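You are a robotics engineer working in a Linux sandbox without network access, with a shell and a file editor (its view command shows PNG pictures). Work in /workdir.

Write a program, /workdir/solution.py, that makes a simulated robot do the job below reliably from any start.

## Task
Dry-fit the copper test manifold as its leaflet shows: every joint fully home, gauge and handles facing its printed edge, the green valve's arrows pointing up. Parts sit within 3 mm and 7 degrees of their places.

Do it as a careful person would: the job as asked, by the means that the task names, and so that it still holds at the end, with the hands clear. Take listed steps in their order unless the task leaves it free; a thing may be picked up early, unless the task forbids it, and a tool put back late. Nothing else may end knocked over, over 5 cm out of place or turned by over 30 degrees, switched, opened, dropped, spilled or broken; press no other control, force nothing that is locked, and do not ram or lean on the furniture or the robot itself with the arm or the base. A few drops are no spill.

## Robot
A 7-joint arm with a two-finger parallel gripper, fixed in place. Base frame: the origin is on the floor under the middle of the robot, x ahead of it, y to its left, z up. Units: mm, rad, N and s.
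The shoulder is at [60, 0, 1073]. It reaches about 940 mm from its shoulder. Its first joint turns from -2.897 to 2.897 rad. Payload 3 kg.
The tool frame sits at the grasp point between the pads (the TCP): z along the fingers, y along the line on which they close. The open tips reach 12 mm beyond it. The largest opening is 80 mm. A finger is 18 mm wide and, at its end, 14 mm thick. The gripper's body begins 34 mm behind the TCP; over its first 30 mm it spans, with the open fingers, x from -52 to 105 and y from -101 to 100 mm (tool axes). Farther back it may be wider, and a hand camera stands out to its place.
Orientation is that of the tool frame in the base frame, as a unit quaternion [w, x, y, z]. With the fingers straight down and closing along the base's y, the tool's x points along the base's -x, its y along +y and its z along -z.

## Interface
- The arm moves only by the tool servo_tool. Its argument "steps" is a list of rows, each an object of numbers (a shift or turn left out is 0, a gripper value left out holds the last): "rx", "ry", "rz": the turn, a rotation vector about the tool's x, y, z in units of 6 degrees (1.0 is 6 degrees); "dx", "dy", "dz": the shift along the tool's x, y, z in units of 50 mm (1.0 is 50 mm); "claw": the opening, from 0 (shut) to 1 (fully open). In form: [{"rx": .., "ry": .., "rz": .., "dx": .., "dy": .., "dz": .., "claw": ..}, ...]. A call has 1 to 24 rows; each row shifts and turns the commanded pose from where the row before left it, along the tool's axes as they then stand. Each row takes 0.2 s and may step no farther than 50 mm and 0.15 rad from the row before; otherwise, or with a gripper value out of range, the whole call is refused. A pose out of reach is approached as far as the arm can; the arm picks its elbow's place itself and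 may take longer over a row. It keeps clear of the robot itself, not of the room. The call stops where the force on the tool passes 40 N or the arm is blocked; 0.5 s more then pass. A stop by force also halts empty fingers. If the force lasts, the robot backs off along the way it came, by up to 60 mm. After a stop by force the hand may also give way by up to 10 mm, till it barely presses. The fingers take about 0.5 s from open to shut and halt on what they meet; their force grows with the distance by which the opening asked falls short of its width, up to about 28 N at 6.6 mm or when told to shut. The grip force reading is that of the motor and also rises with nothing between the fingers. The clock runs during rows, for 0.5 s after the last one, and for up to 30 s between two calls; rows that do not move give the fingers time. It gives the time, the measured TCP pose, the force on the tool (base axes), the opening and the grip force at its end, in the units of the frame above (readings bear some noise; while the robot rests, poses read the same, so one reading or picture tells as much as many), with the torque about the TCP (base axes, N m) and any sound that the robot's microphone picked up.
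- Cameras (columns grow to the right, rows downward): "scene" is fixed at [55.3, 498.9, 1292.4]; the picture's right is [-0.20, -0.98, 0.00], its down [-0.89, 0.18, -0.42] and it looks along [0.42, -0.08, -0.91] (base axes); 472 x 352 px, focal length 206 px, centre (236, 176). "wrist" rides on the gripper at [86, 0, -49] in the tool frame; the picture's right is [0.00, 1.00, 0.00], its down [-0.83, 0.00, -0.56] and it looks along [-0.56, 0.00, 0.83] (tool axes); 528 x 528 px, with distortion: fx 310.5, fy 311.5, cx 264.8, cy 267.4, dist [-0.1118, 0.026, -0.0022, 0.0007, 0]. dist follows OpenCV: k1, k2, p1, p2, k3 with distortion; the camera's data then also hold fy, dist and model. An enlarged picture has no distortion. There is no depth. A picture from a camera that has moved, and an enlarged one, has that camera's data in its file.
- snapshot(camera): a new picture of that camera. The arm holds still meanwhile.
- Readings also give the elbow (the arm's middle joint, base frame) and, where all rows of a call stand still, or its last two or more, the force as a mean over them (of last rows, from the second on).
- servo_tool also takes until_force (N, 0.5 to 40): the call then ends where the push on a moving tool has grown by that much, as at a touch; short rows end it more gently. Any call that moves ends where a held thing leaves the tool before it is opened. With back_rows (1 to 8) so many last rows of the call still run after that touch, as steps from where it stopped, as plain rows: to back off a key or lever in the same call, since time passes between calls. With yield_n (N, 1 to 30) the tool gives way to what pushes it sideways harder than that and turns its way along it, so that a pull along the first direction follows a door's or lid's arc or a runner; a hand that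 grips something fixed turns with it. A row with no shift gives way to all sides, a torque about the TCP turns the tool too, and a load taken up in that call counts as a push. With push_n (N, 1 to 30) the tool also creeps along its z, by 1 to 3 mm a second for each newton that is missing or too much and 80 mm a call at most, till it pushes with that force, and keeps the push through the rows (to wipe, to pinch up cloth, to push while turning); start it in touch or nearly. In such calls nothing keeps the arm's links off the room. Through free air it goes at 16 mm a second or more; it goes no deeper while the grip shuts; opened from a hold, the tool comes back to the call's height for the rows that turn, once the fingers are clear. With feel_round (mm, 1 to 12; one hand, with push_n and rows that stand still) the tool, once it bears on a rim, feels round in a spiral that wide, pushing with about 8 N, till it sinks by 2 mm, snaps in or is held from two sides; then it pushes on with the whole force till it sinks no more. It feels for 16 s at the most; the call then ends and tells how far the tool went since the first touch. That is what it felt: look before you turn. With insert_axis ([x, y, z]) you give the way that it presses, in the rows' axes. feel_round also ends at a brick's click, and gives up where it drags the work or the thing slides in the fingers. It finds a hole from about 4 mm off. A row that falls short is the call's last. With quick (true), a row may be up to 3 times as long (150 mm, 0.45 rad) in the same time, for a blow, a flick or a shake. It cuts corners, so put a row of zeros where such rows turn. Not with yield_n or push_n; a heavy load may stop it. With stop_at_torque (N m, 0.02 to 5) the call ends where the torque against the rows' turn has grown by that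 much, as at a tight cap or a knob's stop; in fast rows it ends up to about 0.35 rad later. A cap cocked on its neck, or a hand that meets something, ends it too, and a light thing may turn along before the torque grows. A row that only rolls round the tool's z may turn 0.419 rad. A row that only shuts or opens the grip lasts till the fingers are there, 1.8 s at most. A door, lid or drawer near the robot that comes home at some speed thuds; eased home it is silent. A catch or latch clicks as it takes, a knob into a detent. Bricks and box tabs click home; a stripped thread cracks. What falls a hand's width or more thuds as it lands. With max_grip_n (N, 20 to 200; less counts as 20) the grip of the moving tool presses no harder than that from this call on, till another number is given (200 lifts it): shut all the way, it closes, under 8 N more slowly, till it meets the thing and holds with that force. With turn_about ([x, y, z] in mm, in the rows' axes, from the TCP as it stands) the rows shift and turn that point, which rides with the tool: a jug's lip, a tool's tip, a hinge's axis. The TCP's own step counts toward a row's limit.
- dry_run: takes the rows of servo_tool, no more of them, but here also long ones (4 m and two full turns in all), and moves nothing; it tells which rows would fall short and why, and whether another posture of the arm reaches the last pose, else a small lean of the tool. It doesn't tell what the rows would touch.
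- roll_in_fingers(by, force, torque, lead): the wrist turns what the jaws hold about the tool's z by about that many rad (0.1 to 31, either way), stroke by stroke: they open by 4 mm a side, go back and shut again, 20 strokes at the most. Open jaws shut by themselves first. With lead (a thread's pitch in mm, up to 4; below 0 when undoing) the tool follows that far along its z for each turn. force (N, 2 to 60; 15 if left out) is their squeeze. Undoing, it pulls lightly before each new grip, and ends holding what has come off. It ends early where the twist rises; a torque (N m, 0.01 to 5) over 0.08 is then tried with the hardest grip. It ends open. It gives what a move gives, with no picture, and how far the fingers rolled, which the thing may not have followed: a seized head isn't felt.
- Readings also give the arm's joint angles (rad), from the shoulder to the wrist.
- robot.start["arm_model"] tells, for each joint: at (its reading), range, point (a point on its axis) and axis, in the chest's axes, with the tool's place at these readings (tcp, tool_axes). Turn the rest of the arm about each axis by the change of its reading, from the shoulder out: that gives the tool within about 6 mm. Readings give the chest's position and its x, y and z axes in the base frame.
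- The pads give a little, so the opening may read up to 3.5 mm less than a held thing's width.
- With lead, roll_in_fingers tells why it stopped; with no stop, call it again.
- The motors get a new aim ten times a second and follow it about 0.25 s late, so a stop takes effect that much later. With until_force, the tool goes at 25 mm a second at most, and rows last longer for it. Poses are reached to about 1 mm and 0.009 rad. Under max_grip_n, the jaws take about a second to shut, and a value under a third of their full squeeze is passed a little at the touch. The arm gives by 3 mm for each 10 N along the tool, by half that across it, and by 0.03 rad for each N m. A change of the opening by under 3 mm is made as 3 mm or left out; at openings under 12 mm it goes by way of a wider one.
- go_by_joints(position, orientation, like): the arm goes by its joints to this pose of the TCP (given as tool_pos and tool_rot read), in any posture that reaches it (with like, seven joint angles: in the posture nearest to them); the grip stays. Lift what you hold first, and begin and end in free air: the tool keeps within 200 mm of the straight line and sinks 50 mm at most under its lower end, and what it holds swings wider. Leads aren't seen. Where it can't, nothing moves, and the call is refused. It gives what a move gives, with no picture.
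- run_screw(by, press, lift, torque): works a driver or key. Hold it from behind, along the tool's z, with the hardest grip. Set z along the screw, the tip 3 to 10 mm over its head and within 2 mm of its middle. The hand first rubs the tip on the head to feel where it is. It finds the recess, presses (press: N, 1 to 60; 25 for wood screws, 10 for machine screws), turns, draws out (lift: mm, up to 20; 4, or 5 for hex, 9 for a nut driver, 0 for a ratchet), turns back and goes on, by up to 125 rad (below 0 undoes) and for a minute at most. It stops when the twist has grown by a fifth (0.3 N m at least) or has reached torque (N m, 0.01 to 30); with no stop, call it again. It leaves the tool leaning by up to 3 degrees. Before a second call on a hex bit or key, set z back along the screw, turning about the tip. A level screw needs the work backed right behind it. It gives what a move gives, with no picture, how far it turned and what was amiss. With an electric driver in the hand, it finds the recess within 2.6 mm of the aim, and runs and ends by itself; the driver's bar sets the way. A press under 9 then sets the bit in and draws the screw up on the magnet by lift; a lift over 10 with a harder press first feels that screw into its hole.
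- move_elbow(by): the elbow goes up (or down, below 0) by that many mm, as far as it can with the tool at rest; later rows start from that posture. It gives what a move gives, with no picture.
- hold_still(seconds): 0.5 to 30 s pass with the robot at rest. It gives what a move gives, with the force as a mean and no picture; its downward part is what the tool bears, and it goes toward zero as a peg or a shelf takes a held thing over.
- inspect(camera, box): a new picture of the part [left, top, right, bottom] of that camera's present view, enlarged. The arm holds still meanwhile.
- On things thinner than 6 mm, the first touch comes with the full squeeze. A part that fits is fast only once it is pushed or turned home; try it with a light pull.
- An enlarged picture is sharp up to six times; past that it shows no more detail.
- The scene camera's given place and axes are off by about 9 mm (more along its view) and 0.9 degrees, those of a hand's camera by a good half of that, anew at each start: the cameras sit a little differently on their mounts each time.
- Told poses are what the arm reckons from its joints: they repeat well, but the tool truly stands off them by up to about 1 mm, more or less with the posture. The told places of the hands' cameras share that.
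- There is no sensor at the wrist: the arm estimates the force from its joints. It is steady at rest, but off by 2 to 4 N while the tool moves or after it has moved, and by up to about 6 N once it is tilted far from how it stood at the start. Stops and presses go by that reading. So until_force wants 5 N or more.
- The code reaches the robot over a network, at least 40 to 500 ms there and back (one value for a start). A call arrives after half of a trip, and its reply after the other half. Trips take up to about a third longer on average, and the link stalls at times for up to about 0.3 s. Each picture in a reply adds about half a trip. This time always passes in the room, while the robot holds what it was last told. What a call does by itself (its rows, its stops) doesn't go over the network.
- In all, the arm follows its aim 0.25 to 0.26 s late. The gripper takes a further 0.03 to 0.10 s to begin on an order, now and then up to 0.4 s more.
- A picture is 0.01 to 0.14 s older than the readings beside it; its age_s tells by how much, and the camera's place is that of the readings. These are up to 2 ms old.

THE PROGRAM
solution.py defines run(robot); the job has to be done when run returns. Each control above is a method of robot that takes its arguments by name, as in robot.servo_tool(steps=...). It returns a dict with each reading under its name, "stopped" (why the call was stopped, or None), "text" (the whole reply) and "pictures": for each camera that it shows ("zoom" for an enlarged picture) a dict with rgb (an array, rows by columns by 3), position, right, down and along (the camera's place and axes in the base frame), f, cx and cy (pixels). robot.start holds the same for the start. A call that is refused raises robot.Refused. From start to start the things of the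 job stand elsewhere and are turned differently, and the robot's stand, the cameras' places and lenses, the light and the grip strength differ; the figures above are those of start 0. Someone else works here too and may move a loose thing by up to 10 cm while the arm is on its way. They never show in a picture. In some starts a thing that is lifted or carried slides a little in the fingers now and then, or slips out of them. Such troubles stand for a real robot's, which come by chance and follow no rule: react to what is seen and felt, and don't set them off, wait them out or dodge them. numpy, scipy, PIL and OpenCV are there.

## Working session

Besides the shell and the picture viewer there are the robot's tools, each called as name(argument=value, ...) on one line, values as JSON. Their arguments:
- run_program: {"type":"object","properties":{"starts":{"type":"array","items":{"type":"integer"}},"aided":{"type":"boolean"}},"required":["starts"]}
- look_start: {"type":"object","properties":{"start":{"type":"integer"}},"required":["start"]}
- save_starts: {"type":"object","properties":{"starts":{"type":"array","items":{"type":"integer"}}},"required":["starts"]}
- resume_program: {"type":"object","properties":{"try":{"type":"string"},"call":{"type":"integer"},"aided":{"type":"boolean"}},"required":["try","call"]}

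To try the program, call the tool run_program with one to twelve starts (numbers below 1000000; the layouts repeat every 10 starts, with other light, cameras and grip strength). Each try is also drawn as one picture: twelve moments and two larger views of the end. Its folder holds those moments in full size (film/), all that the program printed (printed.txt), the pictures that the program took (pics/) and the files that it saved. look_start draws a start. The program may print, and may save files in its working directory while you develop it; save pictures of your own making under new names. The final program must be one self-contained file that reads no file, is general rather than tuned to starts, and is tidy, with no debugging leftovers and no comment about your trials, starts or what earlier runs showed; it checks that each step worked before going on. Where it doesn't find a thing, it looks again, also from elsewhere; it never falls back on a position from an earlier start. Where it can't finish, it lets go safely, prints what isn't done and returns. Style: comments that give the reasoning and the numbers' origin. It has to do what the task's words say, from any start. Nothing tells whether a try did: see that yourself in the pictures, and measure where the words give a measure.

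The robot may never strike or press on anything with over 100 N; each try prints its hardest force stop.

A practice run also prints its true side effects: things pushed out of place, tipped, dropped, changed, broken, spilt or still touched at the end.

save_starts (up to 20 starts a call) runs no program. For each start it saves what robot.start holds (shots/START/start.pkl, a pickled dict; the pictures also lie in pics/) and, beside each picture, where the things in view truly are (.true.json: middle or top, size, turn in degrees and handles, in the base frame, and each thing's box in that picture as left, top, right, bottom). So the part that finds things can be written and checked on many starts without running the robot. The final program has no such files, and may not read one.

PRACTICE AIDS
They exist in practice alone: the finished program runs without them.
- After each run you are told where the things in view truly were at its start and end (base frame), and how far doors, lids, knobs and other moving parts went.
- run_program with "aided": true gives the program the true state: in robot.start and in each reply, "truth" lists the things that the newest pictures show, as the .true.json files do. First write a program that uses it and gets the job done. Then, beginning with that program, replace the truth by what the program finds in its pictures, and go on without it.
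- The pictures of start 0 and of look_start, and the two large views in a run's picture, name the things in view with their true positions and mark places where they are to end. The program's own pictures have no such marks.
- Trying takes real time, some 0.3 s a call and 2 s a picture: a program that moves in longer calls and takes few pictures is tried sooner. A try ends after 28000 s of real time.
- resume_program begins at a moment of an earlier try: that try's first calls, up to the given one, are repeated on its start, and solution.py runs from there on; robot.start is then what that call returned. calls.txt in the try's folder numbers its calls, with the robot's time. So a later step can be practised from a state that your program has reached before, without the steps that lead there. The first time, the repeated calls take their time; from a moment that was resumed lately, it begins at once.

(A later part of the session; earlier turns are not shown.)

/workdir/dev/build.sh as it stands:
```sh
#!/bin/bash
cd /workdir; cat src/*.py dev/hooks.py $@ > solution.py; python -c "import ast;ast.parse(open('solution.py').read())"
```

View /workdir/runs/039_start126/film.png

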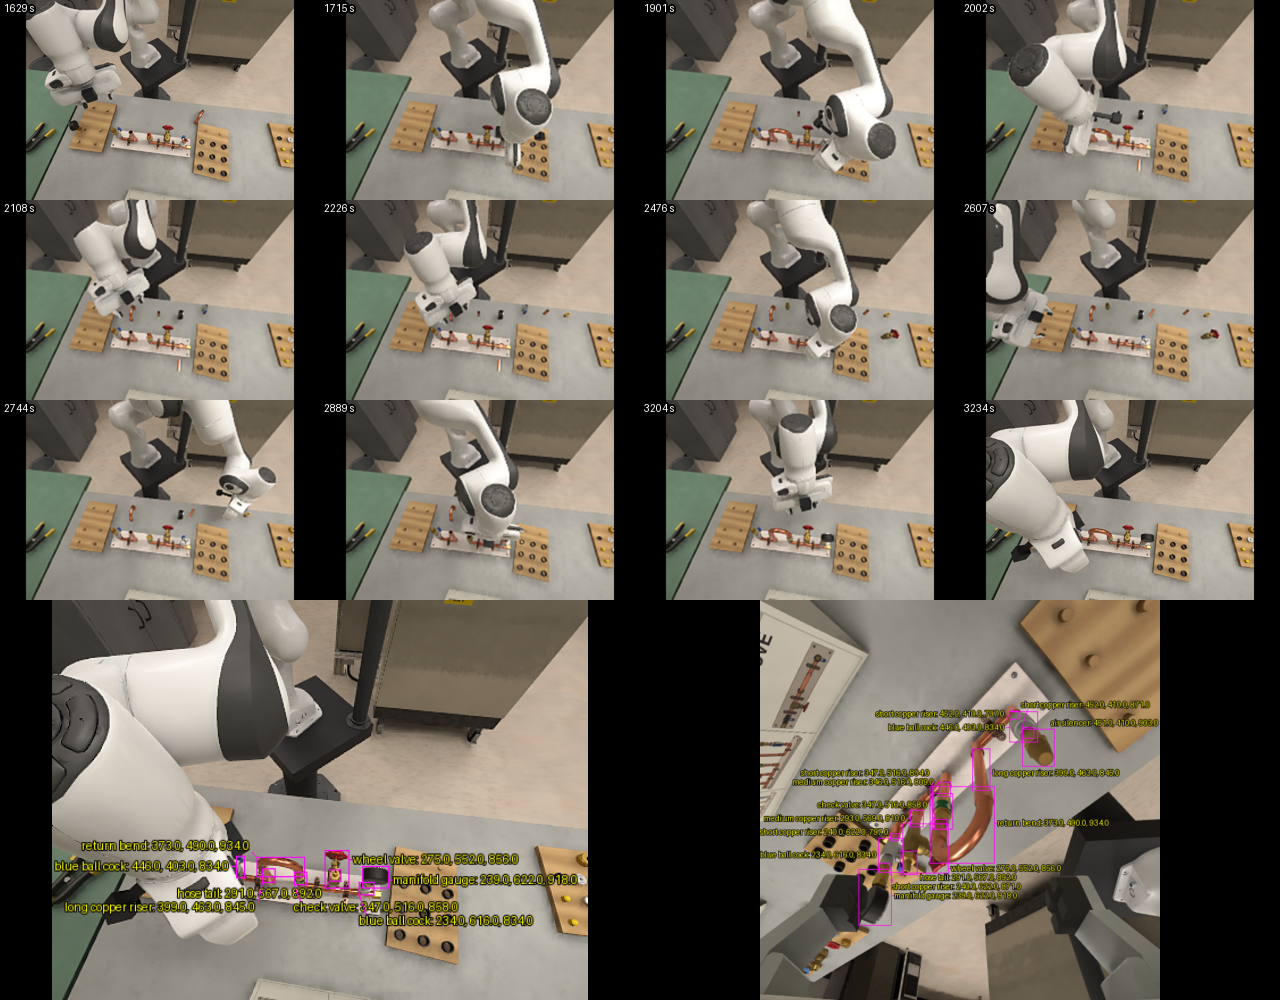

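```bash
cd /workdir; cp -r src dev/bak/src_040; bash dev/build.sh; python dev/mkfinal.py --help >/dev/null 2>&1; cat dev/mkfinal.py dev/lint.py | head -60; python dev/lint.py; bash dev/build.sh; tail -3 solution.py
```

```text
# builds the final solution.py: the sources without the lines that end in "# dev"
import glob,re
s=''.join(open(f).read() for f in sorted(glob.glob('/workdir/src/*.py')))
s='\n'.join(l for l in s.split('\n') if not l.rstrip().endswith('# dev'))
assert '# dev' not in s
compile(s,'solution.py','exec'); open('/workdir/solution.py','w').write(s); print(len(s.split('\n')),'lines')
import ast,re,collections,builtins,symtable
s=open('/workdir/solution.py').read(); t=ast.parse(s)
print('long lines',[(i+1,len(l)) for i,l in enumerate(s.split('\n')) if len(l)>124])
words=collections.Counter(re.findall(r'[A-Za-z_]\w*',s))
used=collections.Counter([n.id for n in ast.walk(t) if isinstance(n,ast.Name) and isinstance(n.ctx,ast.Load)]+[n.attr for n in ast.walk(t) if isinstance(n,ast.Attribute) and isinstance(n.ctx,ast.Load)])
for n in ast.walk(t):
    if isinstance(n,(ast.FunctionDef,ast.ClassDef)) and not used[n.name] and not n.name.startswith('__'): print('unused def',n.name)
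    if isinstance(n,ast.Attribute) and isinstance(n.ctx,ast.Store) and not used[n.attr]: print('unused attr',n.attr)
    if isinstance(n,(ast.Import,ast.ImportFrom)):
        for a in n.names:
            if not used[a.asname or a.name]: print('unused import',a.name)
    if isinstance(n,ast.FunctionDef):
        loads={m.id for m in ast.walk(n) if isinstance(m,ast.Name) and isinstance(m.ctx,ast.Load)}
        for m in ast.walk(n):
            if isinstance(m,ast.Name) and isinstance(m.ctx,ast.Store) and m.id not in loads and m.id!='_': print('unused local',n.name,m.id,m.lineno)
            if isinstance(m,ast.ExceptHandler) and m.name and m.name not in loads: print('unused exc',n.name,m.name,m.lineno)
        for a in n.args.args:
            if a.arg not in loads and a.arg!='self': print('unused arg',n.name,a.arg)
top=symtable.symtable(s,'s','exec'); G={x.get_name() for x in top.get_symbols() if x.is_assigned() or x.is_imported() or x.is_namespace()}
for g in G:
    if not used[g] and g!='run': print('unused global',g)
def walk(tb):
    for x in tb.get_symbols():
        if x.is_global() and x.get_name() not in G and not hasattr(builtins,x.get_name()): print('undefined',tb.get_name(),x.get_name())
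    for c in tb.get_children(): walk(c)
walk(top)
print([l.strip()[:90] for l in s.split('\n') if re.search(r'\b(start \d|trial|debug|TODO|run \d|truth|\.note)\b',l)])
long lines []
unused def run
[]
    for t in sc.loose: log('  ', t.kind.name, sc.local(t.centre).round(), round(np.degrees(angle_between(t.pose[:3, 2], Z))), t.merit)
def finish(job):
    print('fitted', len(job.scene.fitted) if job.scene else None, 'calls', _N[0], 'real', round(_tm.time() - _T0), 'cpu', round(_tm.process_time()))
```

run_program(starts=[130,131,132,133,134], aided=true)

```text
start 130: the program ran to its end; ended at 1182 s after 647 calls; force stops 0; side effects: none; picture: runs/040_start130/film.png
truly, at the start (base frame, mm): short copper riser middle [125.0, 733.0, 755.0], turned -75.0 degrees; blue ball cock middle [598.0, -49.0, 760.0], turned -141.0 degrees; short copper riser middle [140.0, 356.0, 755.0], turned 77.0 degrees; manifold gauge middle [782.0, 121.0, 770.0], turned 87.0 degrees; medium copper riser middle [293.0, 619.0, 785.0], turned -45.0 degrees; wheel valve middle [433.0, 175.0, 757.0], turned -76.0 degrees; hose tail middle [210.0, 758.0, 755.0], turned -104.0 degrees; medium copper riser middle [254.0, 658.0, 785.0], turned -45.0 degrees; check valve middle [541.0, 443.0, 759.0], turned -122.0 degrees; short copper riser middle [217.0, 445.0, 755.0], turned -137.0 degrees; return bend middle [233.0, 332.0, 763.0], turned 113.0 degrees; long copper riser middle [215.0, 697.0, 821.0], turned -45.0 degrees; short copper riser middle [136.0, 425.0, 755.0], turned -162.0 degrees; blue ball cock middle [313.0, 229.0, 760.0], turned -171.0 degrees; short copper riser middle [157.0, 601.0, 773.0], turned 0.0 degrees; air silencer middle [535.0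, 234.0, 741.0], turned 6.0 degrees
truly, at the end (base frame, mm): short copper riser middle [346.0, 516.0, 871.0], turned 43.0 degrees; blue ball cock middle [340.0, 510.0, 834.0], turned -45.0 degrees; short copper riser middle [452.0, 410.0, 894.0], turned 171.0 degrees; manifold gauge middle [346.0, 515.0, 918.0], turned -44.0 degrees; medium copper riser middle [399.0, 463.0, 810.0], turned -28.0 degrees; wheel valve middle [382.0, 445.0, 856.0], turned -45.0 degrees; hose tail middle [397.0, 461.0, 892.0], turned 46.0 degrees; medium copper riser middle [452.0, 410.0, 809.0], turned 6.0 degrees; check valve middle [452.0, 410.0, 858.0], turned -57.0 degrees; short copper riser middle [346.0, 516.0, 797.0], turned -84.0 degrees; return bend middle [479.0, 384.0, 934.0], turned 135.0 degrees; long copper riser middle [505.0, 357.0, 845.0], turned -88.0 degrees; short copper riser middle [558.0, 304.0, 871.0], turned 105.0 degrees; blue ball cock middle [552.0, 298.0, 834.0], turned -46.0 degrees; air silencer middle [557.0, 304.0, 903.0], turned 22.0 degrees; fittings board middle [635.0, 148.0, 747.0], turned -44.0 degrees
The manifold is dry-fitted and checked.
fitted 16 calls 647 real 977 cpu 198

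start 131: the program ran to its end; ended at 1568 s after 753 calls; force stops 0; side effects: none; picture: runs/040_start131/film.png
truly, at the start (base frame, mm): short copper riser middle [66.0, 592.0, 738.0], turned -135.0 degrees; blue ball cock middle [267.0, 544.0, 779.0], turned 162.0 degrees; short copper riser middle [225.0, 615.0, 774.0], turned -116.0 degrees; manifold gauge middle [473.0, 483.0, 770.0], turned 178.0 degrees; medium copper riser middle [152.0, 760.0, 785.0], turned -45.0 degrees; wheel valve middle [344.0, 342.0, 757.0], turned 163.0 degrees; hose tail middle [78.0, 545.0, 755.0], turned -53.0 degrees; medium copper riser middle [113.0, 799.0, 785.0], turned -45.0 degrees; check valve middle [649.0, 296.0, 777.0], turned 132.0 degrees; short copper riser middle [238.0, 734.0, 755.0], turned 47.0 degrees; return bend middle [-56.0, 817.0, 763.0], turned 81.0 degrees; long copper riser middle [74.0, 838.0, 821.0], turned -45.0 degrees; short copper riser middle [257.0, 704.0, 755.0], turned 28.0 degrees; blue ball cock middle [539.0, 137.0, 742.0], turned 39.0 degrees; short copper riser middle [36.0, 684.0, 773.0], turned 4.0 degrees; air silencer middle [535.0, 497.0, 755.0], turned 31.0 degrees
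truly, at the end (base frame, mm): short copper riser middle [169.0, 794.0, 738.0], turned -136.0 degrees; blue ball cock middle [28.0, 524.0, 760.0], turned 110.0 degrees; short copper riser middle [192.0, 447.0, 755.0], turned -28.0 degrees; manifold gauge middle [473.0, 483.0, 770.0], turned 178.0 degrees; medium copper riser middle [258.0, 605.0, 809.0], turned -28.0 degrees; wheel valve middle [-199.0, 750.0, 757.0], turned 112.0 degrees; hose tail middle [98.0, 523.0, 755.0], turned 163.0 degrees; medium copper riser middle [311.0, 552.0, 809.0], turned 15.0 degrees; check valve middle [275.0, 375.0, 759.0], turned 93.0 degrees; return bend middle [-56.0, 817.0, 763.0], turned 81.0 degrees; long copper riser middle [364.0, 499.0, 845.0], turned -51.0 degrees; short copper riser middle [205.0, 658.0, 797.0], turned 6.0 degrees; blue ball cock middle [410.0, 439.0, 834.0], turned -46.0 degrees; short copper riser middle [416.0, 445.0, 871.0], turned -129.0 degrees; air silencer middle [535.0, 497.0, 755.0], turned 31.0 degrees; manifold leaflet middle [422.0, 800.0, 863.0], turned -31.0 degrees
Set back: the short riser slipped out of the fingers.
Set back: the hand cannot get at the short riser.
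Set back: the hand cannot get at the short riser.
Set back: the hand cannot get at the short riser.
Set back: the hand cannot get at the short riser.
Set back: the hand cannot get at the short riser.
Set back: the hand cannot get at the short riser.
Set back: the hand cannot get at the short riser.
Set back: the hand cannot get at the short riser.
Set back: the hand cannot get at the short riser.
Set back: the hand cannot get at the short riser.
Set back: the hand cannot get at the short riser.
Set back: the hand cannot get at the short riser.
Set back: the hand cannot get at the short riser.
Set back: the hand cannot get at the short riser.
Set back: the short riser is not where it was seen.
Set back: the hand cannot get at the short riser.
Set back: the hand cannot get at the short riser.
Set back: the short riser is not where it was seen.
Set back: the hand cannot get at the short riser.
Set back: the hand cannot get at the short riser.
Set back: the hand cannot get at the short riser.
Set back: the hand cannot get at the short riser.
Set back: the hand cannot get at the short riser.
Set back: the hand cannot get at the short riser.
Stopped, since the ball cock over socket 1 could not be fitted.
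Not done: the ball cock over socket 1, the wheel valve over socket 2, the check valve over socket 3, the short riser over socket 1, the hose tail over socket 2, the short riser over socket 3, the silencer over socket 5, the gauge over socket 1, the return bend over socket 3 and 4.
fitted 7 calls 753 real 1305 cpu 400

start 132: the program ran to its end; ended at 1188 s after 662 calls; force stops 0; side effects: none; picture: runs/040_start132/film.png
truly, at the start (base frame, mm): short copper riser middle [392.0, 9.0, 755.0], turned -14.0 degrees; blue ball cock middle [632.0, -172.0, 760.0], turned 94.0 degrees; short copper riser middle [686.0, 300.0, 755.0], turned -128.0 degrees; manifold gauge middle [420.0, -317.0, 788.0], turned -22.0 degrees; medium copper riser middle [606.0, 325.0, 785.0], turned -90.0 degrees; wheel valve middle [383.0, -408.0, 757.0], turned -88.0 degrees; hose tail middle [588.0, 20.0, 774.0], turned -98.0 degrees; medium copper riser middle [606.0, 380.0, 785.0], turned -90.0 degrees; check valve middle [381.0, -203.0, 759.0], turned -118.0 degrees; short copper riser middle [573.0, 473.0, 755.0], turned -72.0 degrees; return bend middle [455.0, 132.0, 763.0], turned -106.0 degrees; long copper riser middle [607.0, 435.0, 821.0], turned -90.0 degrees; short copper riser middle [640.0, 263.0, 755.0], turned -30.0 degrees; blue ball cock middle [693.0, -332.0, 760.0], turned 57.0 degrees; short copper riser middle [520.0, 404.0, 773.0], turned 77.0 degrees; air silencer middle [539.0, -257.0, 773.0], turned 93.0 degrees
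truly, at the end (base frame, mm): short copper riser middle [560.0, -130.0, 797.0], turned -11.0 degrees; blue ball cock middle [551.0, 170.0, 834.0], turned -90.0 degrees; short copper riser middle [560.0, 170.0, 871.0], turned -99.0 degrees; manifold gauge middle [560.0, 170.0, 918.0], turned -90.0 degrees; medium copper riser middle [559.0, 95.0, 810.0], turned -39.0 degrees; wheel valve middle [535.0, 95.0, 856.0], turned -90.0 degrees; hose tail middle [557.0, 95.0, 892.0], turned -157.0 degrees; medium copper riser middle [560.0, 20.0, 809.0], turned -29.0 degrees; check valve middle [560.0, 20.0, 858.0], turned -34.0 degrees; short copper riser middle [560.0, 20.0, 894.0], turned -90.0 degrees; return bend middle [560.0, -17.0, 934.0], turned -90.0 degrees; long copper riser middle [560.0, -55.0, 845.0], turned 178.0 degrees; short copper riser middle [560.0, 170.0, 797.0], turned 35.0 degrees; blue ball cock middle [551.0, -130.0, 834.0], turned -90.0 degrees; short copper riser middle [559.0, -130.0, 871.0], turned 172.0 degrees; air silencer middle [559.0, -130.0, 903.0], turned -151.0 degrees
Set back: the medium riser is not where it was seen.
The manifold is dry-fitted and checked.
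fitted 16 calls 662 real 953 cpu 187

start 133: the program ran to its end; ended at 1697 s after 786 calls; force stops 0; side effects: none; picture: runs/040_start133/film.png
truly, at the start (base frame, mm): blue ball cock middle [464.0, 106.0, 760.0], turned 128.0 degrees; short copper riser middle [516.0, 585.0, 755.0], turned -134.0 degrees; manifold gauge middle [677.0, -32.0, 770.0], turned 105.0 degrees; medium copper riser middle [646.0, 422.0, 785.0], turned -79.0 degrees; wheel valve middle [637.0, -114.0, 765.0], turned -62.0 degrees; hose tail middle [428.0, 573.0, 740.0], turned 17.0 degrees; medium copper riser middle [636.0, 476.0, 785.0], turned -79.0 degrees; check valve middle [608.0, -256.0, 759.0], turned -3.0 degrees; short copper riser middle [381.0, 298.0, 755.0], turned 74.0 degrees; return bend middle [559.0, 140.0, 774.0], turned 70.0 degrees; long copper riser middle [626.0, 531.0, 821.0], turned -79.0 degrees; short copper riser middle [680.0, 284.0, 755.0], turned -157.0 degrees; blue ball cock middle [732.0, -247.0, 760.0], turned 17.0 degrees; short copper riser middle [680.0, 582.0, 755.0], turned -34.0 degrees; air silencer middle [650.0, 117.0, 774.0], turned 85.0 degrees; fittings board middle [509.0, -138.0, 747.0], turned -87.0 degrees
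truly, at the end (base frame, mm): short copper riser middle [609.0, 20.0, 871.0], turned 64.0 degrees; blue ball cock middle [601.0, 320.0, 834.0], turned -90.0 degrees; short copper riser middle [610.0, 20.0, 797.0], turned -95.0 degrees; manifold gauge middle [609.0, 320.0, 918.0], turned -90.0 degrees; wheel valve middle [585.0, 245.0, 856.0], turned -90.0 degrees; hose tail middle [607.0, 245.0, 892.0], turned 167.0 degrees; medium copper riser middle [610.0, 170.0, 809.0], turned -119.0 degrees; check valve middle [610.0, 170.0, 858.0], turned -146.0 degrees; short copper riser middle [609.0, 320.0, 871.0], turned -39.0 degrees; return bend middle [610.0, 133.0, 934.0], turned 90.0 degrees; long copper riser middle [610.0, 95.0, 845.0], turned -92.0 degrees; short copper riser middle [610.0, 320.0, 797.0], turned -163.0 degrees; blue ball cock middle [601.0, 20.0, 834.0], turned -90.0 degrees; short copper riser middle [610.0, 170.0, 894.0], turned -113.0 degrees; air silencer middle [609.0, 21.0, 903.0], turned 30.0 degrees; manifold leaflet middle [822.0, 166.0, 863.0], turned -87.0 degrees
Set back: the silencer slipped out of the fingers.
Set back: the hose tail over socket 2 would not go home.
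Set back: the hose tail has swivelled in the fingers, so its place is chosen anew.
The manifold is dry-fitted and checked.
fitted 16 calls 786 real 1227 cpu 223

start 134: the program ran to its end; ended at 1206 s after 597 calls; force stops 0; side effects: none; picture: runs/040_start134/film.png
truly, at the start (base frame, mm): blue ball cock middle [558.0, 29.0, 760.0], turned -57.0 degrees; short copper riser middle [1.0, 724.0, 755.0], turned -132.0 degrees; manifold gauge middle [509.0, 100.0, 788.0], turned 86.0 degrees; medium copper riser middle [244.0, 718.0, 785.0], turned -38.0 degrees; wheel valve middle [670.0, 144.0, 748.0], turned -107.0 degrees; hose tail middle [279.0, 698.0, 755.0], turned 115.0 degrees; medium copper riser middle [201.0, 752.0, 785.0], turned -38.0 degrees; check valve middle [339.0, 335.0, 759.0], turned 99.0 degrees; short copper riser middle [-8.0, 518.0, 755.0], turned -148.0 degrees; return bend middle [194.0, 494.0, 763.0], turned 107.0 degrees; long copper riser middle [157.0, 785.0, 821.0], turned -38.0 degrees; blue ball cock middle [391.0, 189.0, 760.0], turned 37.0 degrees; short copper riser middle [-35.0, 595.0, 755.0], turned -100.0 degrees; air silencer middle [583.0, 456.0, 755.0], turned 118.0 degrees; fittings board middle [568.0, 222.0, 747.0], turned -41.0 degrees; spring clamp middle [826.0, 120.0, 742.0], turned 25.0 degrees
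truly, at the end (base frame, mm): short copper riser middle [275.0, 587.0, 797.0], turned 7.0 degrees; blue ball cock middle [481.0, 368.0, 834.0], turned -44.0 degrees; short copper riser middle [275.0, 587.0, 871.0], turned 177.0 degrees; manifold gauge middle [274.0, 586.0, 918.0], turned -45.0 degrees; medium copper riser middle [328.0, 534.0, 810.0], turned -162.0 degrees; wheel valve middle [311.0, 516.0, 856.0], turned 136.0 degrees; hose tail middle [327.0, 532.0, 892.0], turned 30.0 degrees; medium copper riser middle [382.0, 481.0, 809.0], turned -23.0 degrees; check valve middle [382.0, 481.0, 858.0], turned -128.0 degrees; short copper riser middle [486.0, 374.0, 871.0], turned -46.0 degrees; return bend middle [408.0, 455.0, 934.0], turned 135.0 degrees; long copper riser middle [435.0, 428.0, 845.0], turned -46.0 degrees; short copper riser middle [488.0, 375.0, 797.0], turned 120.0 degrees; blue ball cock middle [269.0, 580.0, 834.0], turned -44.0 degrees; short copper riser middle [382.0, 481.0, 894.0], turned -102.0 degrees; air silencer middle [486.0, 374.0, 903.0], turned 178.0 degrees
The manifold is dry-fitted and checked.
fitted 16 calls 597 real 942 cpu 189
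```

```bash
cd /workdir; grep -v "options\|^\[[0-9]* [0-9]*s\]     T:\|joint \[\|load \|pick\|arrows\|verify" runs/040_start131/log.txt | cut -c1-170 | sed -n '/MISHAP the short riser slipped/,$p' | head -60; grep furniture runs/040_start131/log.txt
```

```text
[459 770s] MISHAP the short riser slipped out of the fingers 
[459 770s] ===== the short riser over socket 3 878.60
[466 778s] examine short riser [-260.   78.    8.] ((short riser [-259.   78.    8.] 0.90 (((short 374 0.91)) 1.50 0.86) T:[-0.4  0.8  0.2] yaw - tilt 90/90))
[466 794s] aside hose tail the hose tail over socket 2
[473 804s] move False 0.52 22.00 0 [-0. -0. 30.] lean (3 0)
[479 809s] grip 21.60 22.00 [-0.22  0.41  0.41]
[481 812s] draw off wheel valve 0.79 0.18
[487 819s] put [-0.75  0.24  0.28]
[490 820s] ===== the wheel valve over socket 2 949.90
[495 825s] ===== the hose tail over socket 2 960.30
[499 829s] examine short riser [-259.   78.    8.] ((short riser [-259.   79.    8.] 0.82 (((short 356 0.84)) 1.50 0.83) T:[-0.7  0.4  0.4] yaw - tilt 90/90))
[499 847s] aside short riser the short riser over socket 1
[503 856s] move False 0.06 16.00 0 [-0. -0. 44.] lean (1 0)
[509 860s] grip 15.20 16.00 [-0.2  0.1 -0.1]
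[511 864s] draw off ball cock 0.82 0.30
[518 871s] put [0.54 0.57 0.7 ]
[521 873s] ===== the ball cock over socket 1 1017.00
[525 877s] ===== the short riser over socket 1 1023.30
[529 881s] examine short riser [-259.   79.    8.] ((short riser [-259.   78.    8.] 0.96 (((short 323 0.96)) 1.40 0.86) T:[-0.3  0.5  0.2] yaw - tilt 90/90))
[529 899s] aside check valve the check valve over socket 3
[533 908s] move False 0.28 26.00 0 [-0. -0. 34.] lean (0 0)
[540 914s] grip 25.20 26.00 [-0.13  0.08 -0.65]
[542 917s] draw off medium riser 0.93 0.95
[548 924s] put [-0.14 -0.39 -0.11]
[551 925s] ===== the medium riser over socket 3 1082.70
[556 931s] ===== the check valve over socket 3 1091.40
[562 936s] examine short riser [-259.   78.    8.] ((short riser [-259.   79.    8.] 0.89 (((short 373 0.90)) 1.60 0.89) T:[-0.4  0.4  0.3] yaw - tilt 90/90))
[562 941s] MISHAP the hand cannot get at the short riser 
[562 941s] ===== the check valve over socket 3 1101.80
[566 946s] examine short riser [-259.   79.    8.] ((short riser [-259.   79.    8.] 0.90 (((short 340 0.92)) 1.70 0.77) T:[-1.2  0.1  0.3] yaw - tilt 90/90))
[566 950s] MISHAP the hand cannot get at the short riser 
[566 950s] ===== the check valve over socket 3 1110.40
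[570 955s] examine short riser [-259.   79.    8.] ((short riser [-259.   78.    8.] 0.89 (((short 341 0.89)) 1.50 0.80) T:[-0.4  0.6  0.3] yaw - tilt 90/90))
[570 958s] MISHAP the hand cannot get at the short riser 
[570 958s] ===== the check valve over socket 3 1118.70
[574 963s] examine short riser [-259.   78.    8.] ((short riser [-259.   78.    8.] 0.94 (((short 312 0.94)) 1.20 0.88) T:[-0.4  0.7  0.2] yaw - tilt 90/90))
[574 979s] aside wheel valve the wheel valve over socket 2
[580 990s] move False 0.70 21.00 0 [-12.  -0.  58.] lean (12 12)
[586 995s] grip 20.80 21.00 [ 0.01  0.49 -1.19]
[588 999s] draw off medium riser 0.47 0.53
[594 1009s] put [-0.33 -0.38 -0.  ]
[597 1010s] ===== the medium riser over socket 2 1185.30
[602 1015s] ===== the wheel valve over socket 2 1195.70
[606 1019s] examine short riser [-259.   78.    8.] ((short riser [-259.   78.    8.] 0.80 (((short 483 0.73)) 1.90 0.89) T:[-0.1  0.5  0.2] yaw - tilt 90/91))
[606 1035s] aside ball cock the ball cock over socket 1
[610 1043s] move False 0.13 28.00 0 [-0. -0. 36.] lean (2 0)
[616 1049s] grip 27.20 28.00 [-0.31 -0.27 -0.5 ]
[618 1052s] draw off short riser 0.37 0.49
[621 1057s] draw off short riser 0.39 0.48
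[624 1063s] draw off short riser 0.41 0.42
[630 1072s] put [0.01 0.24 0.3 ]
[633 1074s] ===== the short riser over socket 1 1271.20
[637 1078s] ===== the ball cock over socket 1 1278.00
[642 1083s] examine short riser [-259.   78.    8.] ((short riser [-259.   78.    8.] 0.83 (((short 460 0.85)) 1.50 0.94) T:[-0.2  0.9  0.3] yaw - tilt 90/90))
[642 1087s] MISHAP the hand cannot get at the short riser 
[642 1087s] ===== the ball cock over socket 1 1285.20
[646 1092s] examine short riser [-259.   78.    8.] ((short riser [-259.   79.    8.] 0.89 (((short 299 0.88)) 1.30 0.82) T:[-0.9  0.4  0.3] yaw - tilt 90/90))
[646 1096s] MISHAP the hand cannot get at the short riser 
[646 1096s] ===== the ball cock over socket 1 1295.50
[650 1102s] examine short riser [-259.   79.    8.] ((short riser [-259.   78.    8.] 0.80 (((short 517 0.86)) 1.80 0.91) T:[-0.3  0.4  0.3] yaw - tilt 90/89))
[53 226s] furniture ((pipe board [-315.  -60.] 0.58) (fittings board [341. -34.] 0.62) (leaflet [-74. 159.] 0.67)) 4342
```

View /workdir/runs/040_start131/film.png

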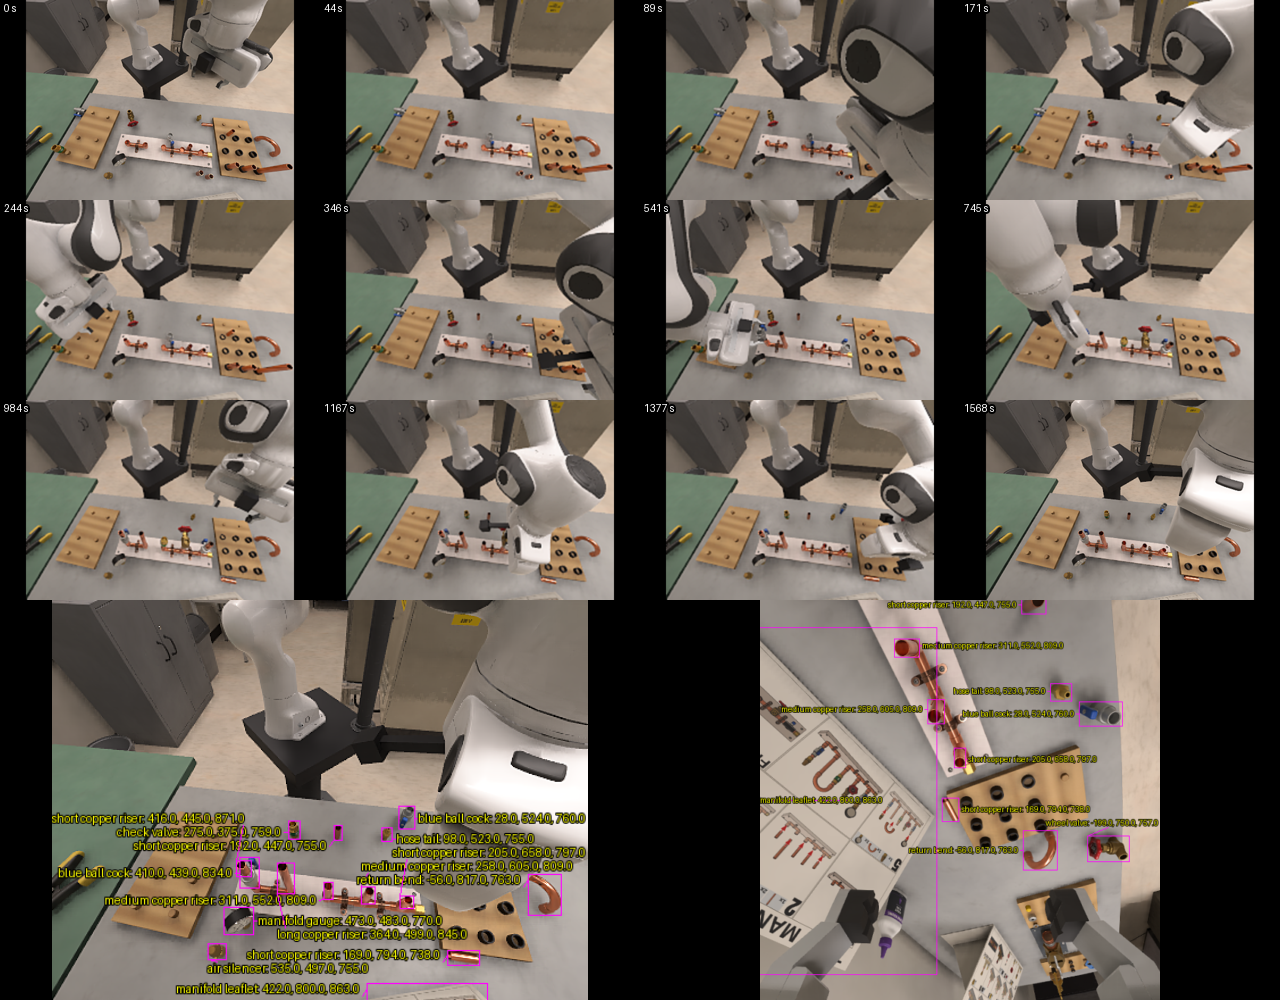

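```bash
cd /workdir; cat src/g_plan.py
```

```text
# ----------------------------------------------------------------------------- planning

PALM_SHAPE = Shape(PALM)
PALM_POINTS = PALM_SHAPE.skin(11)
FINGER_POINTS = Shape(fingers(2)).skin(4.5)
PLAY = 13.0         # how much wider than a part the fingers open to go round it
LIFT = 46.0         # a part goes straight up and down by so much, out of a cup or onto a joint
CLOSE = 5.0         # a push begins so far from the part
STAND_OFF = 70.0    # from so far back along the fingers, the hand camera looks straight at a part
TO_CAMERA = unit(np.array([86.0, 0, -49]))      # from the TCP, in the tool's axes


def hand_points(opening):
    """Points on the fingers at one opening or several."""
    return FINGER_POINTS + np.multiply.outer(np.asarray(opening) / 2 - 1, np.sign(FINGER_POINTS[:, 1:2]) * Y)


def opening_for(width, skew):
    """How far the fingers (18 mm wide) open for a part that lies askew between them."""
    return np.minimum(width / np.cos(skew) + 18 * np.tan(abs(skew)) + PLAY, 80)


def skewed(T, skew):
    return pose(rot(Z * skew) @ T[..., :3, :3], T[..., :3, 3])


class Grips:
    """All ways to hold one kind of part: tool poses in its frame, with widths and costs."""

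    def __init__(self, kind):
        columns = zip(*(self.on_site(kind, site) for site in kind.sites))
        self.poses, self.widths, self.costs = (np.concatenate(column) for column in columns)
        self.levers = kind.heft * np.cross(apply(inverse(self.poses), kind.balance[None])[:, 0], Y)

    @staticmethod
    def on_site(kind, site):
        length, axis = np.linalg.norm(site.b - site.a), unit(site.b - site.a)
        if site.across is None:
            closings = rot(np.outer(np.arange(1 if kind.spins else 16) * np.pi / 8, axis)) @ frame_along(axis)[:, 0]
        else:
            closings = [site.across, -site.across]
        stops = site.a + np.outer(np.linspace(-3, length + 3, int(min(length, 60) / 4.5) + 3), axis)
        poses, costs = [], []
        for y in closings:
            for z in rot(np.outer(np.arange(32) * np.pi / 16, y)) @ frame_along(y)[:, 0]:
                # Only a part that may have to be turned over is ever held from below.
                if z[2] > 0.2 and kind is not CHECK:
                    continue
                # Stopping short of the middle lets the tips clear the bench beside a lying part.
                aside = z - (z @ axis) * axis
                for short in (0, 3, 5.6, 8.2) if np.linalg.norm(aside) > 0.5 else (0,):
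                    poses.append(pose(np.column_stack([np.cross(y, z), y, z]), stops - short * unit(aside)))
                    costs.append(np.full(len(stops), site.cost + 0.04 * short))
        poses, costs = np.concatenate(poses), np.concatenate(costs)

        # The pads span x from -8.3 to 8.3 and z from -5.6 to 10.1; their outer millimetre doesn't count.
        spine = apply(inverse(poses), np.linspace(site.a, site.b, int(length) + 1))
        touch = ((np.abs(spine[..., 0]) < 7.4) & (np.abs(spine[..., 2] - 2.25) < 6.9)).sum(1)
        poses, costs = poses[touch >= 6], (costs + 1.2 * ramp(touch, 14, 0))[touch >= 6]

        # Neither the closing fingers nor the palm may meet any other bit of the part.
        skin, free = kind.shape.skin(3), []
        for chunk in np.array_split(inverse(poses), len(poses) // 400 + 1):
            points = apply(chunk, skin)
            x, y, z = np.abs(points[..., 0]), np.abs(points[..., 1]), points[..., 2]
            outer = (site.width + PLAY) / 2 + np.where(z < -8, 29, 17)
            swept = (x < np.where(z < -8, 12.5, 10.5)) & (z < 13.5) & (y > site.width / 2 + 0.5) & (y < outer)
            swept[z < -28] |= PALM_SHAPE.gap(points[z < -28].T) < 4
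            free.append(~swept.any(1))
        free = np.concatenate(free)
        return poses[free], np.full(free.sum(), float(site.width)), costs[free]


grips_of = lru_cache(None)(Grips)


def equivalents(kind, flips=True):
    """The turns that leave a part as it was."""
    spins = pose(rot(np.outer(np.arange(24 if kind.spins else 1) * np.pi / 12, Z)))
    return np.concatenate([spins @ flip for flip in kind.same[:2 if flips else 1]])


def alike(part):
    """All poses that a part may be said to have; if it spins, they include those that lie level."""
    roll = heading(part.pose[2]) if part.kind.spins else 0.0
    return part.pose @ pose(rot(Z * roll)) @ equivalents(part.kind)


# The poses in which a move may find or leave a part, a fee for each, and how much the hand's lean
# counts there. A lying part may also be taken askew: the closing pads turn it square to themselves.
End = namedtuple('End', 'poses fees weight skew', defaults=[0.0])

# A way to take a part to a goal. `grip` is the tool's pose in the part's frame; `source` and
# `goal` are the part's poses as it's taken and as it's put.
Move = namedtuple('Move', 'part grip width skew source goal cost')


class Planner:
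    """Chooses grips, viewpoints and ways that keep the arm clear of what the scene holds."""

    def __init__(self, chain):
        self.chain, self.bench = chain, -np.inf
        self.refused = []       # tool poses that the arm turned out not to reach
        self.pushes_made = 0

    def slack(self, poses, points, things):
        """The room (mm) to spare at each tool pose, for the palm and for these points on the
        fingers and their load. The palm's points are coarser and it swings more, so it needs more."""
        tips, palm = apply(poses, points), apply(poses, PALM_POINTS)
        return np.min([np.minimum(gap(tips, things) - 1, tips[..., 2] - self.bench).min(1),
                       0.7 * (np.minimum(gap(palm, things, 30) - 3, palm[..., 2] - self.bench).min(1) - 4)], 0)

    def link_slack(self, postures, things):
        """The room to spare between the wrist and forearm, taken as balls of 62 mm, and the things
        or the robot's own column."""
        _, points, axes = self.chain.forward(postures)
        wrist, fore = points[:, 5], unit(points[:, 3] - points[:, 5])
        balls = np.stack([wrist, wrist + 65 * axes[:, 5], wrist - 65 * axes[:, 5], points[:, 6] - 120 * axes[:, 6]]
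                         + [wrist + along * fore for along in (80, 160, 240)], 1)
        room = np.minimum(gap(balls, things, 80), balls[..., 2] - self.bench)
        column = np.clip(balls, self.chain.shoulder - 1e3 * Z, self.chain.shoulder + 80 * Z)
        return np.minimum(room.min(1) - 62, np.linalg.norm(balls - column, axis=2)[:, :4].min(1) - 215)

    def reach_costs(self, poses, things):
        """Little where the arm reaches a pose at ease, infinite where it can't."""
        postures, ease = (values[:, 0] for values in self.chain.postures(poses))
        fine = (ease > -0.25) & (self.link_slack(postures, things) > 6)
        for T in self.refused:
            fine &= np.abs(poses - T)[:, :3].dot([150, 150, 150, 1]).max(1) > 50
        return np.where(fine, 6 * (0.5 - ease) ** 2, np.inf)

    def visit_costs(self, poses, openings, things, leaving=False):
        """The cost of bringing the open hand to each pose along its fingers, if it can also rise
        from there with a load and back out. For leaving a part, half the way out does at a pinch."""
        costs = np.zeros(len(poses))
        stations = (0, 0, 1.5), (1, 0, 0.5), (0, 1, 0), (1 / 3, 0, 0), (2 / 3, 0, 0), (0, 0.5, 0), (1, 1, 0)
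        for back, up, weight in stations:
            live = np.flatnonzero(np.isfinite(costs))
            if len(live):
                moved = shifted(poses[live] @ pose(p=-back * STAND_OFF * Z), up * LIFT * Z)
                slack = self.slack(moved, hand_points(openings[live]), things)
                costs[live] += np.where(slack > 4.5 * back + up, weight * np.exp(-np.abs(slack) / 3.5), np.inf)
        live = np.flatnonzero(np.isfinite(costs))
        if len(live):
            stops = np.concatenate([poses[live] @ pose(p=-back * STAND_OFF * Z) for back in (0, 0.5, 1)])
            there, halfway, out = self.reach_costs(stops, things).reshape(3, -1)
            costs[live] += np.maximum(there, np.minimum(out, halfway + 2) if leaving else out)
        return costs

    def lean_costs(self, grips, places, weight):
        """For each grip and place of the part, a cost for the hand's lean, and for the lever by
        which the part's weight swivels it between the pads (the wheel valve creeps at 15 mm), and
        for a camera right over it, which sees neither its tilt nor the joint below. It's infinite
        if the hand would lie flat, reach into the bench or be too far out."""
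        up = np.einsum('pj,gjk->gpk', places[:, 2], grips.poses)
        room = self.chain.most_room(*(np.einsum('pij,gj->gpi', places[:, :3], grips.poses[..., k]) for k in (3, 2)))
        corners = np.vstack([box.corners for box in PALM[:4]])
        lowest = np.min([up[..., :3] @ corner for corner in corners], 0) - 4
        lowest = np.minimum(lowest, 12 * up[..., 2] - 9 * np.abs(up[..., 0])) + up[..., 3]
        lean = np.arccos(np.clip(-up[..., 2], -1, 1))
        moment = np.einsum('gpk,gk->gp', up[..., :3], grips.levers)
        blind = ramp(up[..., :3] @ TO_CAMERA, 0.9, 0.99)
        costs = weight * ((lean / 0.8) ** 2 + (moment / 14) ** 2 + 3 * weight * blind) + ramp(room, 0.5, 0) ** 2
        return np.where((lean < 1.65) & (lowest > self.bench) & (room > 0.08), costs, np.inf)

    def plan(self, part, things, goal=None, source=None, limit=9.0):
        """The cheapest Move that takes the part from where it is (or from another End) to the goal,
        or None; without a goal, the cheapest way to take hold of it. Each grip's costs at both
        ends begin as lower bounds. The most promising are worked out in full, till a finished
        grip is near enough to the best bound; the longer that takes, the less it asks."""
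        grips = grips_of(part.kind)
        ends = [source or End(alike(part), 0.0, 0.5)] + ([goal] if goal else [])
        costs = [self.lean_costs(grips, end.poses, end.weight) + end.fees for end in ends]
        if ends[0].skew:
            costs[0][grips.widths >= 50] = np.inf       # taken by its ends, it would jam instead
        known = [np.isinf(cost) for cost in costs]

        def totals(costs):
            return grips.costs + sum(cost.min(1) for cost in costs)

        for enough in np.arange(0.2, 6, 0.1):
            sure = [np.where(done, cost, np.inf) for cost, done in zip(costs, known)]
            best, least = totals(sure).argmin(), totals(sure).min()
            if least < min(totals(costs).min() + enough, limit):
                places = [end.poses[cost[best].argmin()] for end, cost in zip(ends, sure)]
                return Move(part, grips.poses[best], grips.widths[best], ends[0].skew, places[0], places[-1], least)
            if totals(costs).min() >= limit:
                return None
            for end, cost, done in zip(ends, costs, known):
                # What each grip would cost with each place, if its other end is at its best. A
                # little chance spreads the work over different grips.
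                hope = np.where(done, np.inf, cost + (totals(costs) - np.minimum(cost.min(1), 1e3))[:, None]).ravel()
                order = np.flatnonzero(hope < min(least, limit))
                order = order[np.argsort(hope[order] + enough * RANDOM.random(len(order)))[:120]]
                g, p = np.unravel_index(order, cost.shape)
                tools = skewed(end.poses[p] @ grips.poses[g], end.skew)
                openings = opening_for(grips.widths[g], end.skew)
                cost[g, p] += self.visit_costs(tools, openings, things + [part] if end.skew else things, end is goal)
                done[g, p] = True
        return None

    def take(self, part, things, limit=9.0):
        """A good way to take hold of a part, askew if need be, or None."""
        best = None
        for skew in (0, 0.35, -0.35, 0.7, -0.7):
            source = End(alike(part), 3 * abs(skew), 0.5, skew)
            best = self.plan(part, things, source=source, limit=best.cost if best else limit) or best
            if best and best.cost < 4:
                break
        return best

    def place(self, held, opening, things, goals, fees):
        """The goal that is cheapest for a part already in the hand, or None."""
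        tools = goals @ inverse(held.pose)
        costs = fees + angle_between(tools[:, :3, 2], -Z) ** 2
        costs += self.visit_costs(tools, np.full(len(tools), opening), things)
        return goals[costs.argmin()] if np.isfinite(costs.min()) else None

    def plan_push(self, part, way, things):
        """The tool pose from which the shut fingertips, going along `way`, push the part through
        about its balance point; None if the hand or the part has no room for that."""
        ahead, middle, skin = unit(way), apply(part.pose, part.kind.balance), part.skin(3)
        # It may slide along an edge at a slight angle.
        lengths = np.arange(0, np.linalg.norm(way), 10)
        room = gap(skin + lengths[:, None, None] * ahead, things).min(1)
        if (room < min(room[0], 0) - 1.5 - lengths / 7).any():
            return None
        axes = np.array([ahead, np.cross(Z, ahead), Z])
        skin = (skin - middle) @ axes.T
        lane = skin[np.abs(skin[:, 1]) < 16]
        # The same poses are tried each time, so that answers for different things can be compared.
        dice = np.random.default_rng(self.pushes_made)
        leans, headings = dice.normal(0, 0.35, (1500, 3)) * (X + Y), np.outer(dice.uniform(-np.pi, np.pi, 1500), Z)
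        poses, costs = [], []
        for lean, R in zip(leans, rot(leans) @ rot(headings) @ downward(0)):
            tips = hand_points(0) @ (axes @ R).T
            rise = skin[:, 2].min() + dice.uniform(2.5, 0.4 * np.ptp(lane[:, 2])) - tips[:, 2].min()
            tips = tips[tips[:, 2] + rise < lane[:, 2].max() + 3]
            front, aside = tips[tips[:, 0] > tips[:, 0].max() - 3], dice.uniform(-11, 11)
            place = lane[:, 0].min() - CLOSE - front[:, 0].max(), aside - front[:, 1].mean(), rise
            poses.append(pose(R, middle + place @ axes))
            costs.append(lean @ lean + abs(aside) / 8 + 4 / (np.ptp(front[:, 1]) + 4))
        poses, costs = np.array(poses), np.array(costs)
        for share in np.linspace(0, 1, len(lengths) // 3 + 2):
            live = np.flatnonzero(np.isfinite(costs))
            around = things if share else things + [part]
            costs[live] += self.visit_costs(shifted(poses[live], share * way), np.zeros(len(live)), around) / 3
        return poses[costs.argmin()] if np.isfinite(costs.min()) else None

    def viewpoints(self, camera, target, distances, pitches, things, lowest=0.0):
        """Tool poses from which the camera looks at the target, the directions of those looks,
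        and their costs."""
        radial = heading(target - self.chain.shoulder)
        tilt = np.arcsin(camera.in_tool[2, 2])      # how far it looks down when the fingers do
        poses, costs = [], []
        for turn in np.arange(12) * np.pi / 6:
            for pitch in np.radians(pitches):
                R = downward(radial + turn, tilt - pitch)
                for k, distance in enumerate(distances):
                    eye = target - distance * R @ camera.in_tool[:3, 2]
                    poses.append(pose(R, eye - R @ camera.in_tool[:3, 3]))
                    costs.append(0.4 * k)
        poses, costs = np.array(poses), np.array(costs)
        fine = (self.slack(poses, hand_points(80), things) > 18) & (poses[:, 2, 3] > lowest)
        poses, costs = poses[fine], costs[fine]
        if len(poses):
            costs = costs + self.reach_costs(poses, things)
        poses, costs = poses[np.isfinite(costs)], costs[np.isfinite(costs)]
        return poses, poses[:, :3, :3] @ camera.in_tool[:3, 2], costs

    def climb(self, T, height, points, things):
        """Clear legs from a pose up to a height, or None. A hand that leans in under something
        has to back out first."""
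        need, back = min(self.slack(T[None], points, things)[0] - 2, 0), -STAND_OFF * T[:3, 2]
        for way in (0 * back, back, back * (X + Y), 2 * back):
            legs = [line(T, shifted(T, way)), line(shifted(T, way), self.raised(shifted(T, way), height))]
            if all(self.slack(leg, points, things).min() > need for leg in legs):
                return legs

    def passable(self, path, points, things, margin):
        """Whether a path leaves the margin to spare; at its ends there may be less, if that soon grows."""
        slack, steps = self.slack(path, points, things), np.arange(len(path))
        need = np.minimum(max(slack[0], 4) - 1.5 + steps, max(slack[-1], 4) - 1.5 + steps[::-1])
        return (slack > np.minimum(need, margin)).all()

    def ways(self, start, goal, points, things, ceiling):
        """Ways from start to goal that are clear for the hand and its load, the lowest first: up,
        across and down, each leg as a list of poses. Tight ways come last."""
        direct = self.chain.arc(start, goal)
        for margin in (12, 6):
            if len(direct) < 3 or self.passable(direct, points, things, margin):
                yield [direct]
            for height in np.arange(min(start[2, 3], goal[2, 3], ceiling - 30) + 25, ceiling + 25, 28):
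                up, down = (self.climb(T, height, points, things) for T in (start, goal))
                if up and down:
                    across = self.chain.arc(up[-1][-1], down[-1][-1])
                    if self.passable(across, points, things, margin):
                        yield up + [across] + backward(down)

    def routes(self, posture, start, goal, onward, points, things, ceiling):
        """Of the lowest few ways, those that the arm can follow from a posture, and on to the pose
        `onward`; each with the posture in which it ends."""
        for _, legs in zip(range(6), self.ways(start, goal, points, things, ceiling)):
            postures = self.chain.follow(posture, np.concatenate(legs + [line(goal, onward)]))
            if postures is not None:
                room, slack = self.chain.room(postures), self.link_slack(postures, things)
                if room.min() > min(0.05, room[0] - 0.01) and slack.min() > min(0, slack[0] - 3):
                    yield legs, postures[-1]

    def raised(self, T, height):
        """The pose lifted to a height; at the edge of the arm's reach it's also drawn inward."""
        out = (T[:3, 3] - self.chain.shoulder) * [1, 1, 0]
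        lift = max(height - T[2, 3], 0)
        inward = np.clip(np.linalg.norm(out) - 700, 0, 0.6 * max(lift - 80, 0))
        return shifted(T, lift * Z - inward * unit(out))

    def wriggle(self, posture, T, points, things):
        """A pose close by that is higher and leaves more room to the hand and the joints, or None."""
        steps = RANDOM.uniform(-1, 1, (400, 6)) * (np.arange(400) > 0)[:, None]     # the first stays put
        poses = pose(rot(0.07 * steps[:, 3:]) @ T[:3, :3], T[:3, 3] + 9 * steps[:, :3])
        postures, left = self.chain.solve(np.tile(posture, (400, 1)), poses, 4)
        slack = np.minimum(self.slack(poses, points, things), self.link_slack(postures, things))
        gains = poses[:, 2, 3] + 2 * np.minimum(slack, 15) + 300 * np.minimum(self.chain.room(postures), 0.4)
        best = np.argmax(np.where((left < 1) & (slack > min(slack[0] - 0.3, 1)), gains, -np.inf))
        return poses[best] if best else None

    def way_up(self, posture, T, points, things, ceiling):
        """A route from a pose to one high over the bench, and its last posture, or None. It ends
        upright if it can; a hand that still leans hangs lower, so it goes higher."""
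        azimuth, radius, _, u, v, roll = self.chain.polar(T)
        easy = np.clip(roll, 0.6 - self.chain.high[6], -0.6 - self.chain.low[6])
        tops = (0, 640, easy), (0.5, 560, roll), (1, 480, roll), (0, 520, easy / 2), (1.4, 480, roll)
        for keep, farthest, turn in tops:
            height = ceiling + 80 * min(keep * np.hypot(u, v), 1)
            numbers = azimuth, np.clip(radius, 420, farthest), height, keep * u, keep * v, turn
            top = self.chain.cartesian(np.array([numbers]))[0]
            for route in self.routes(posture, T, top, top, points, things, ceiling):
                return route
```

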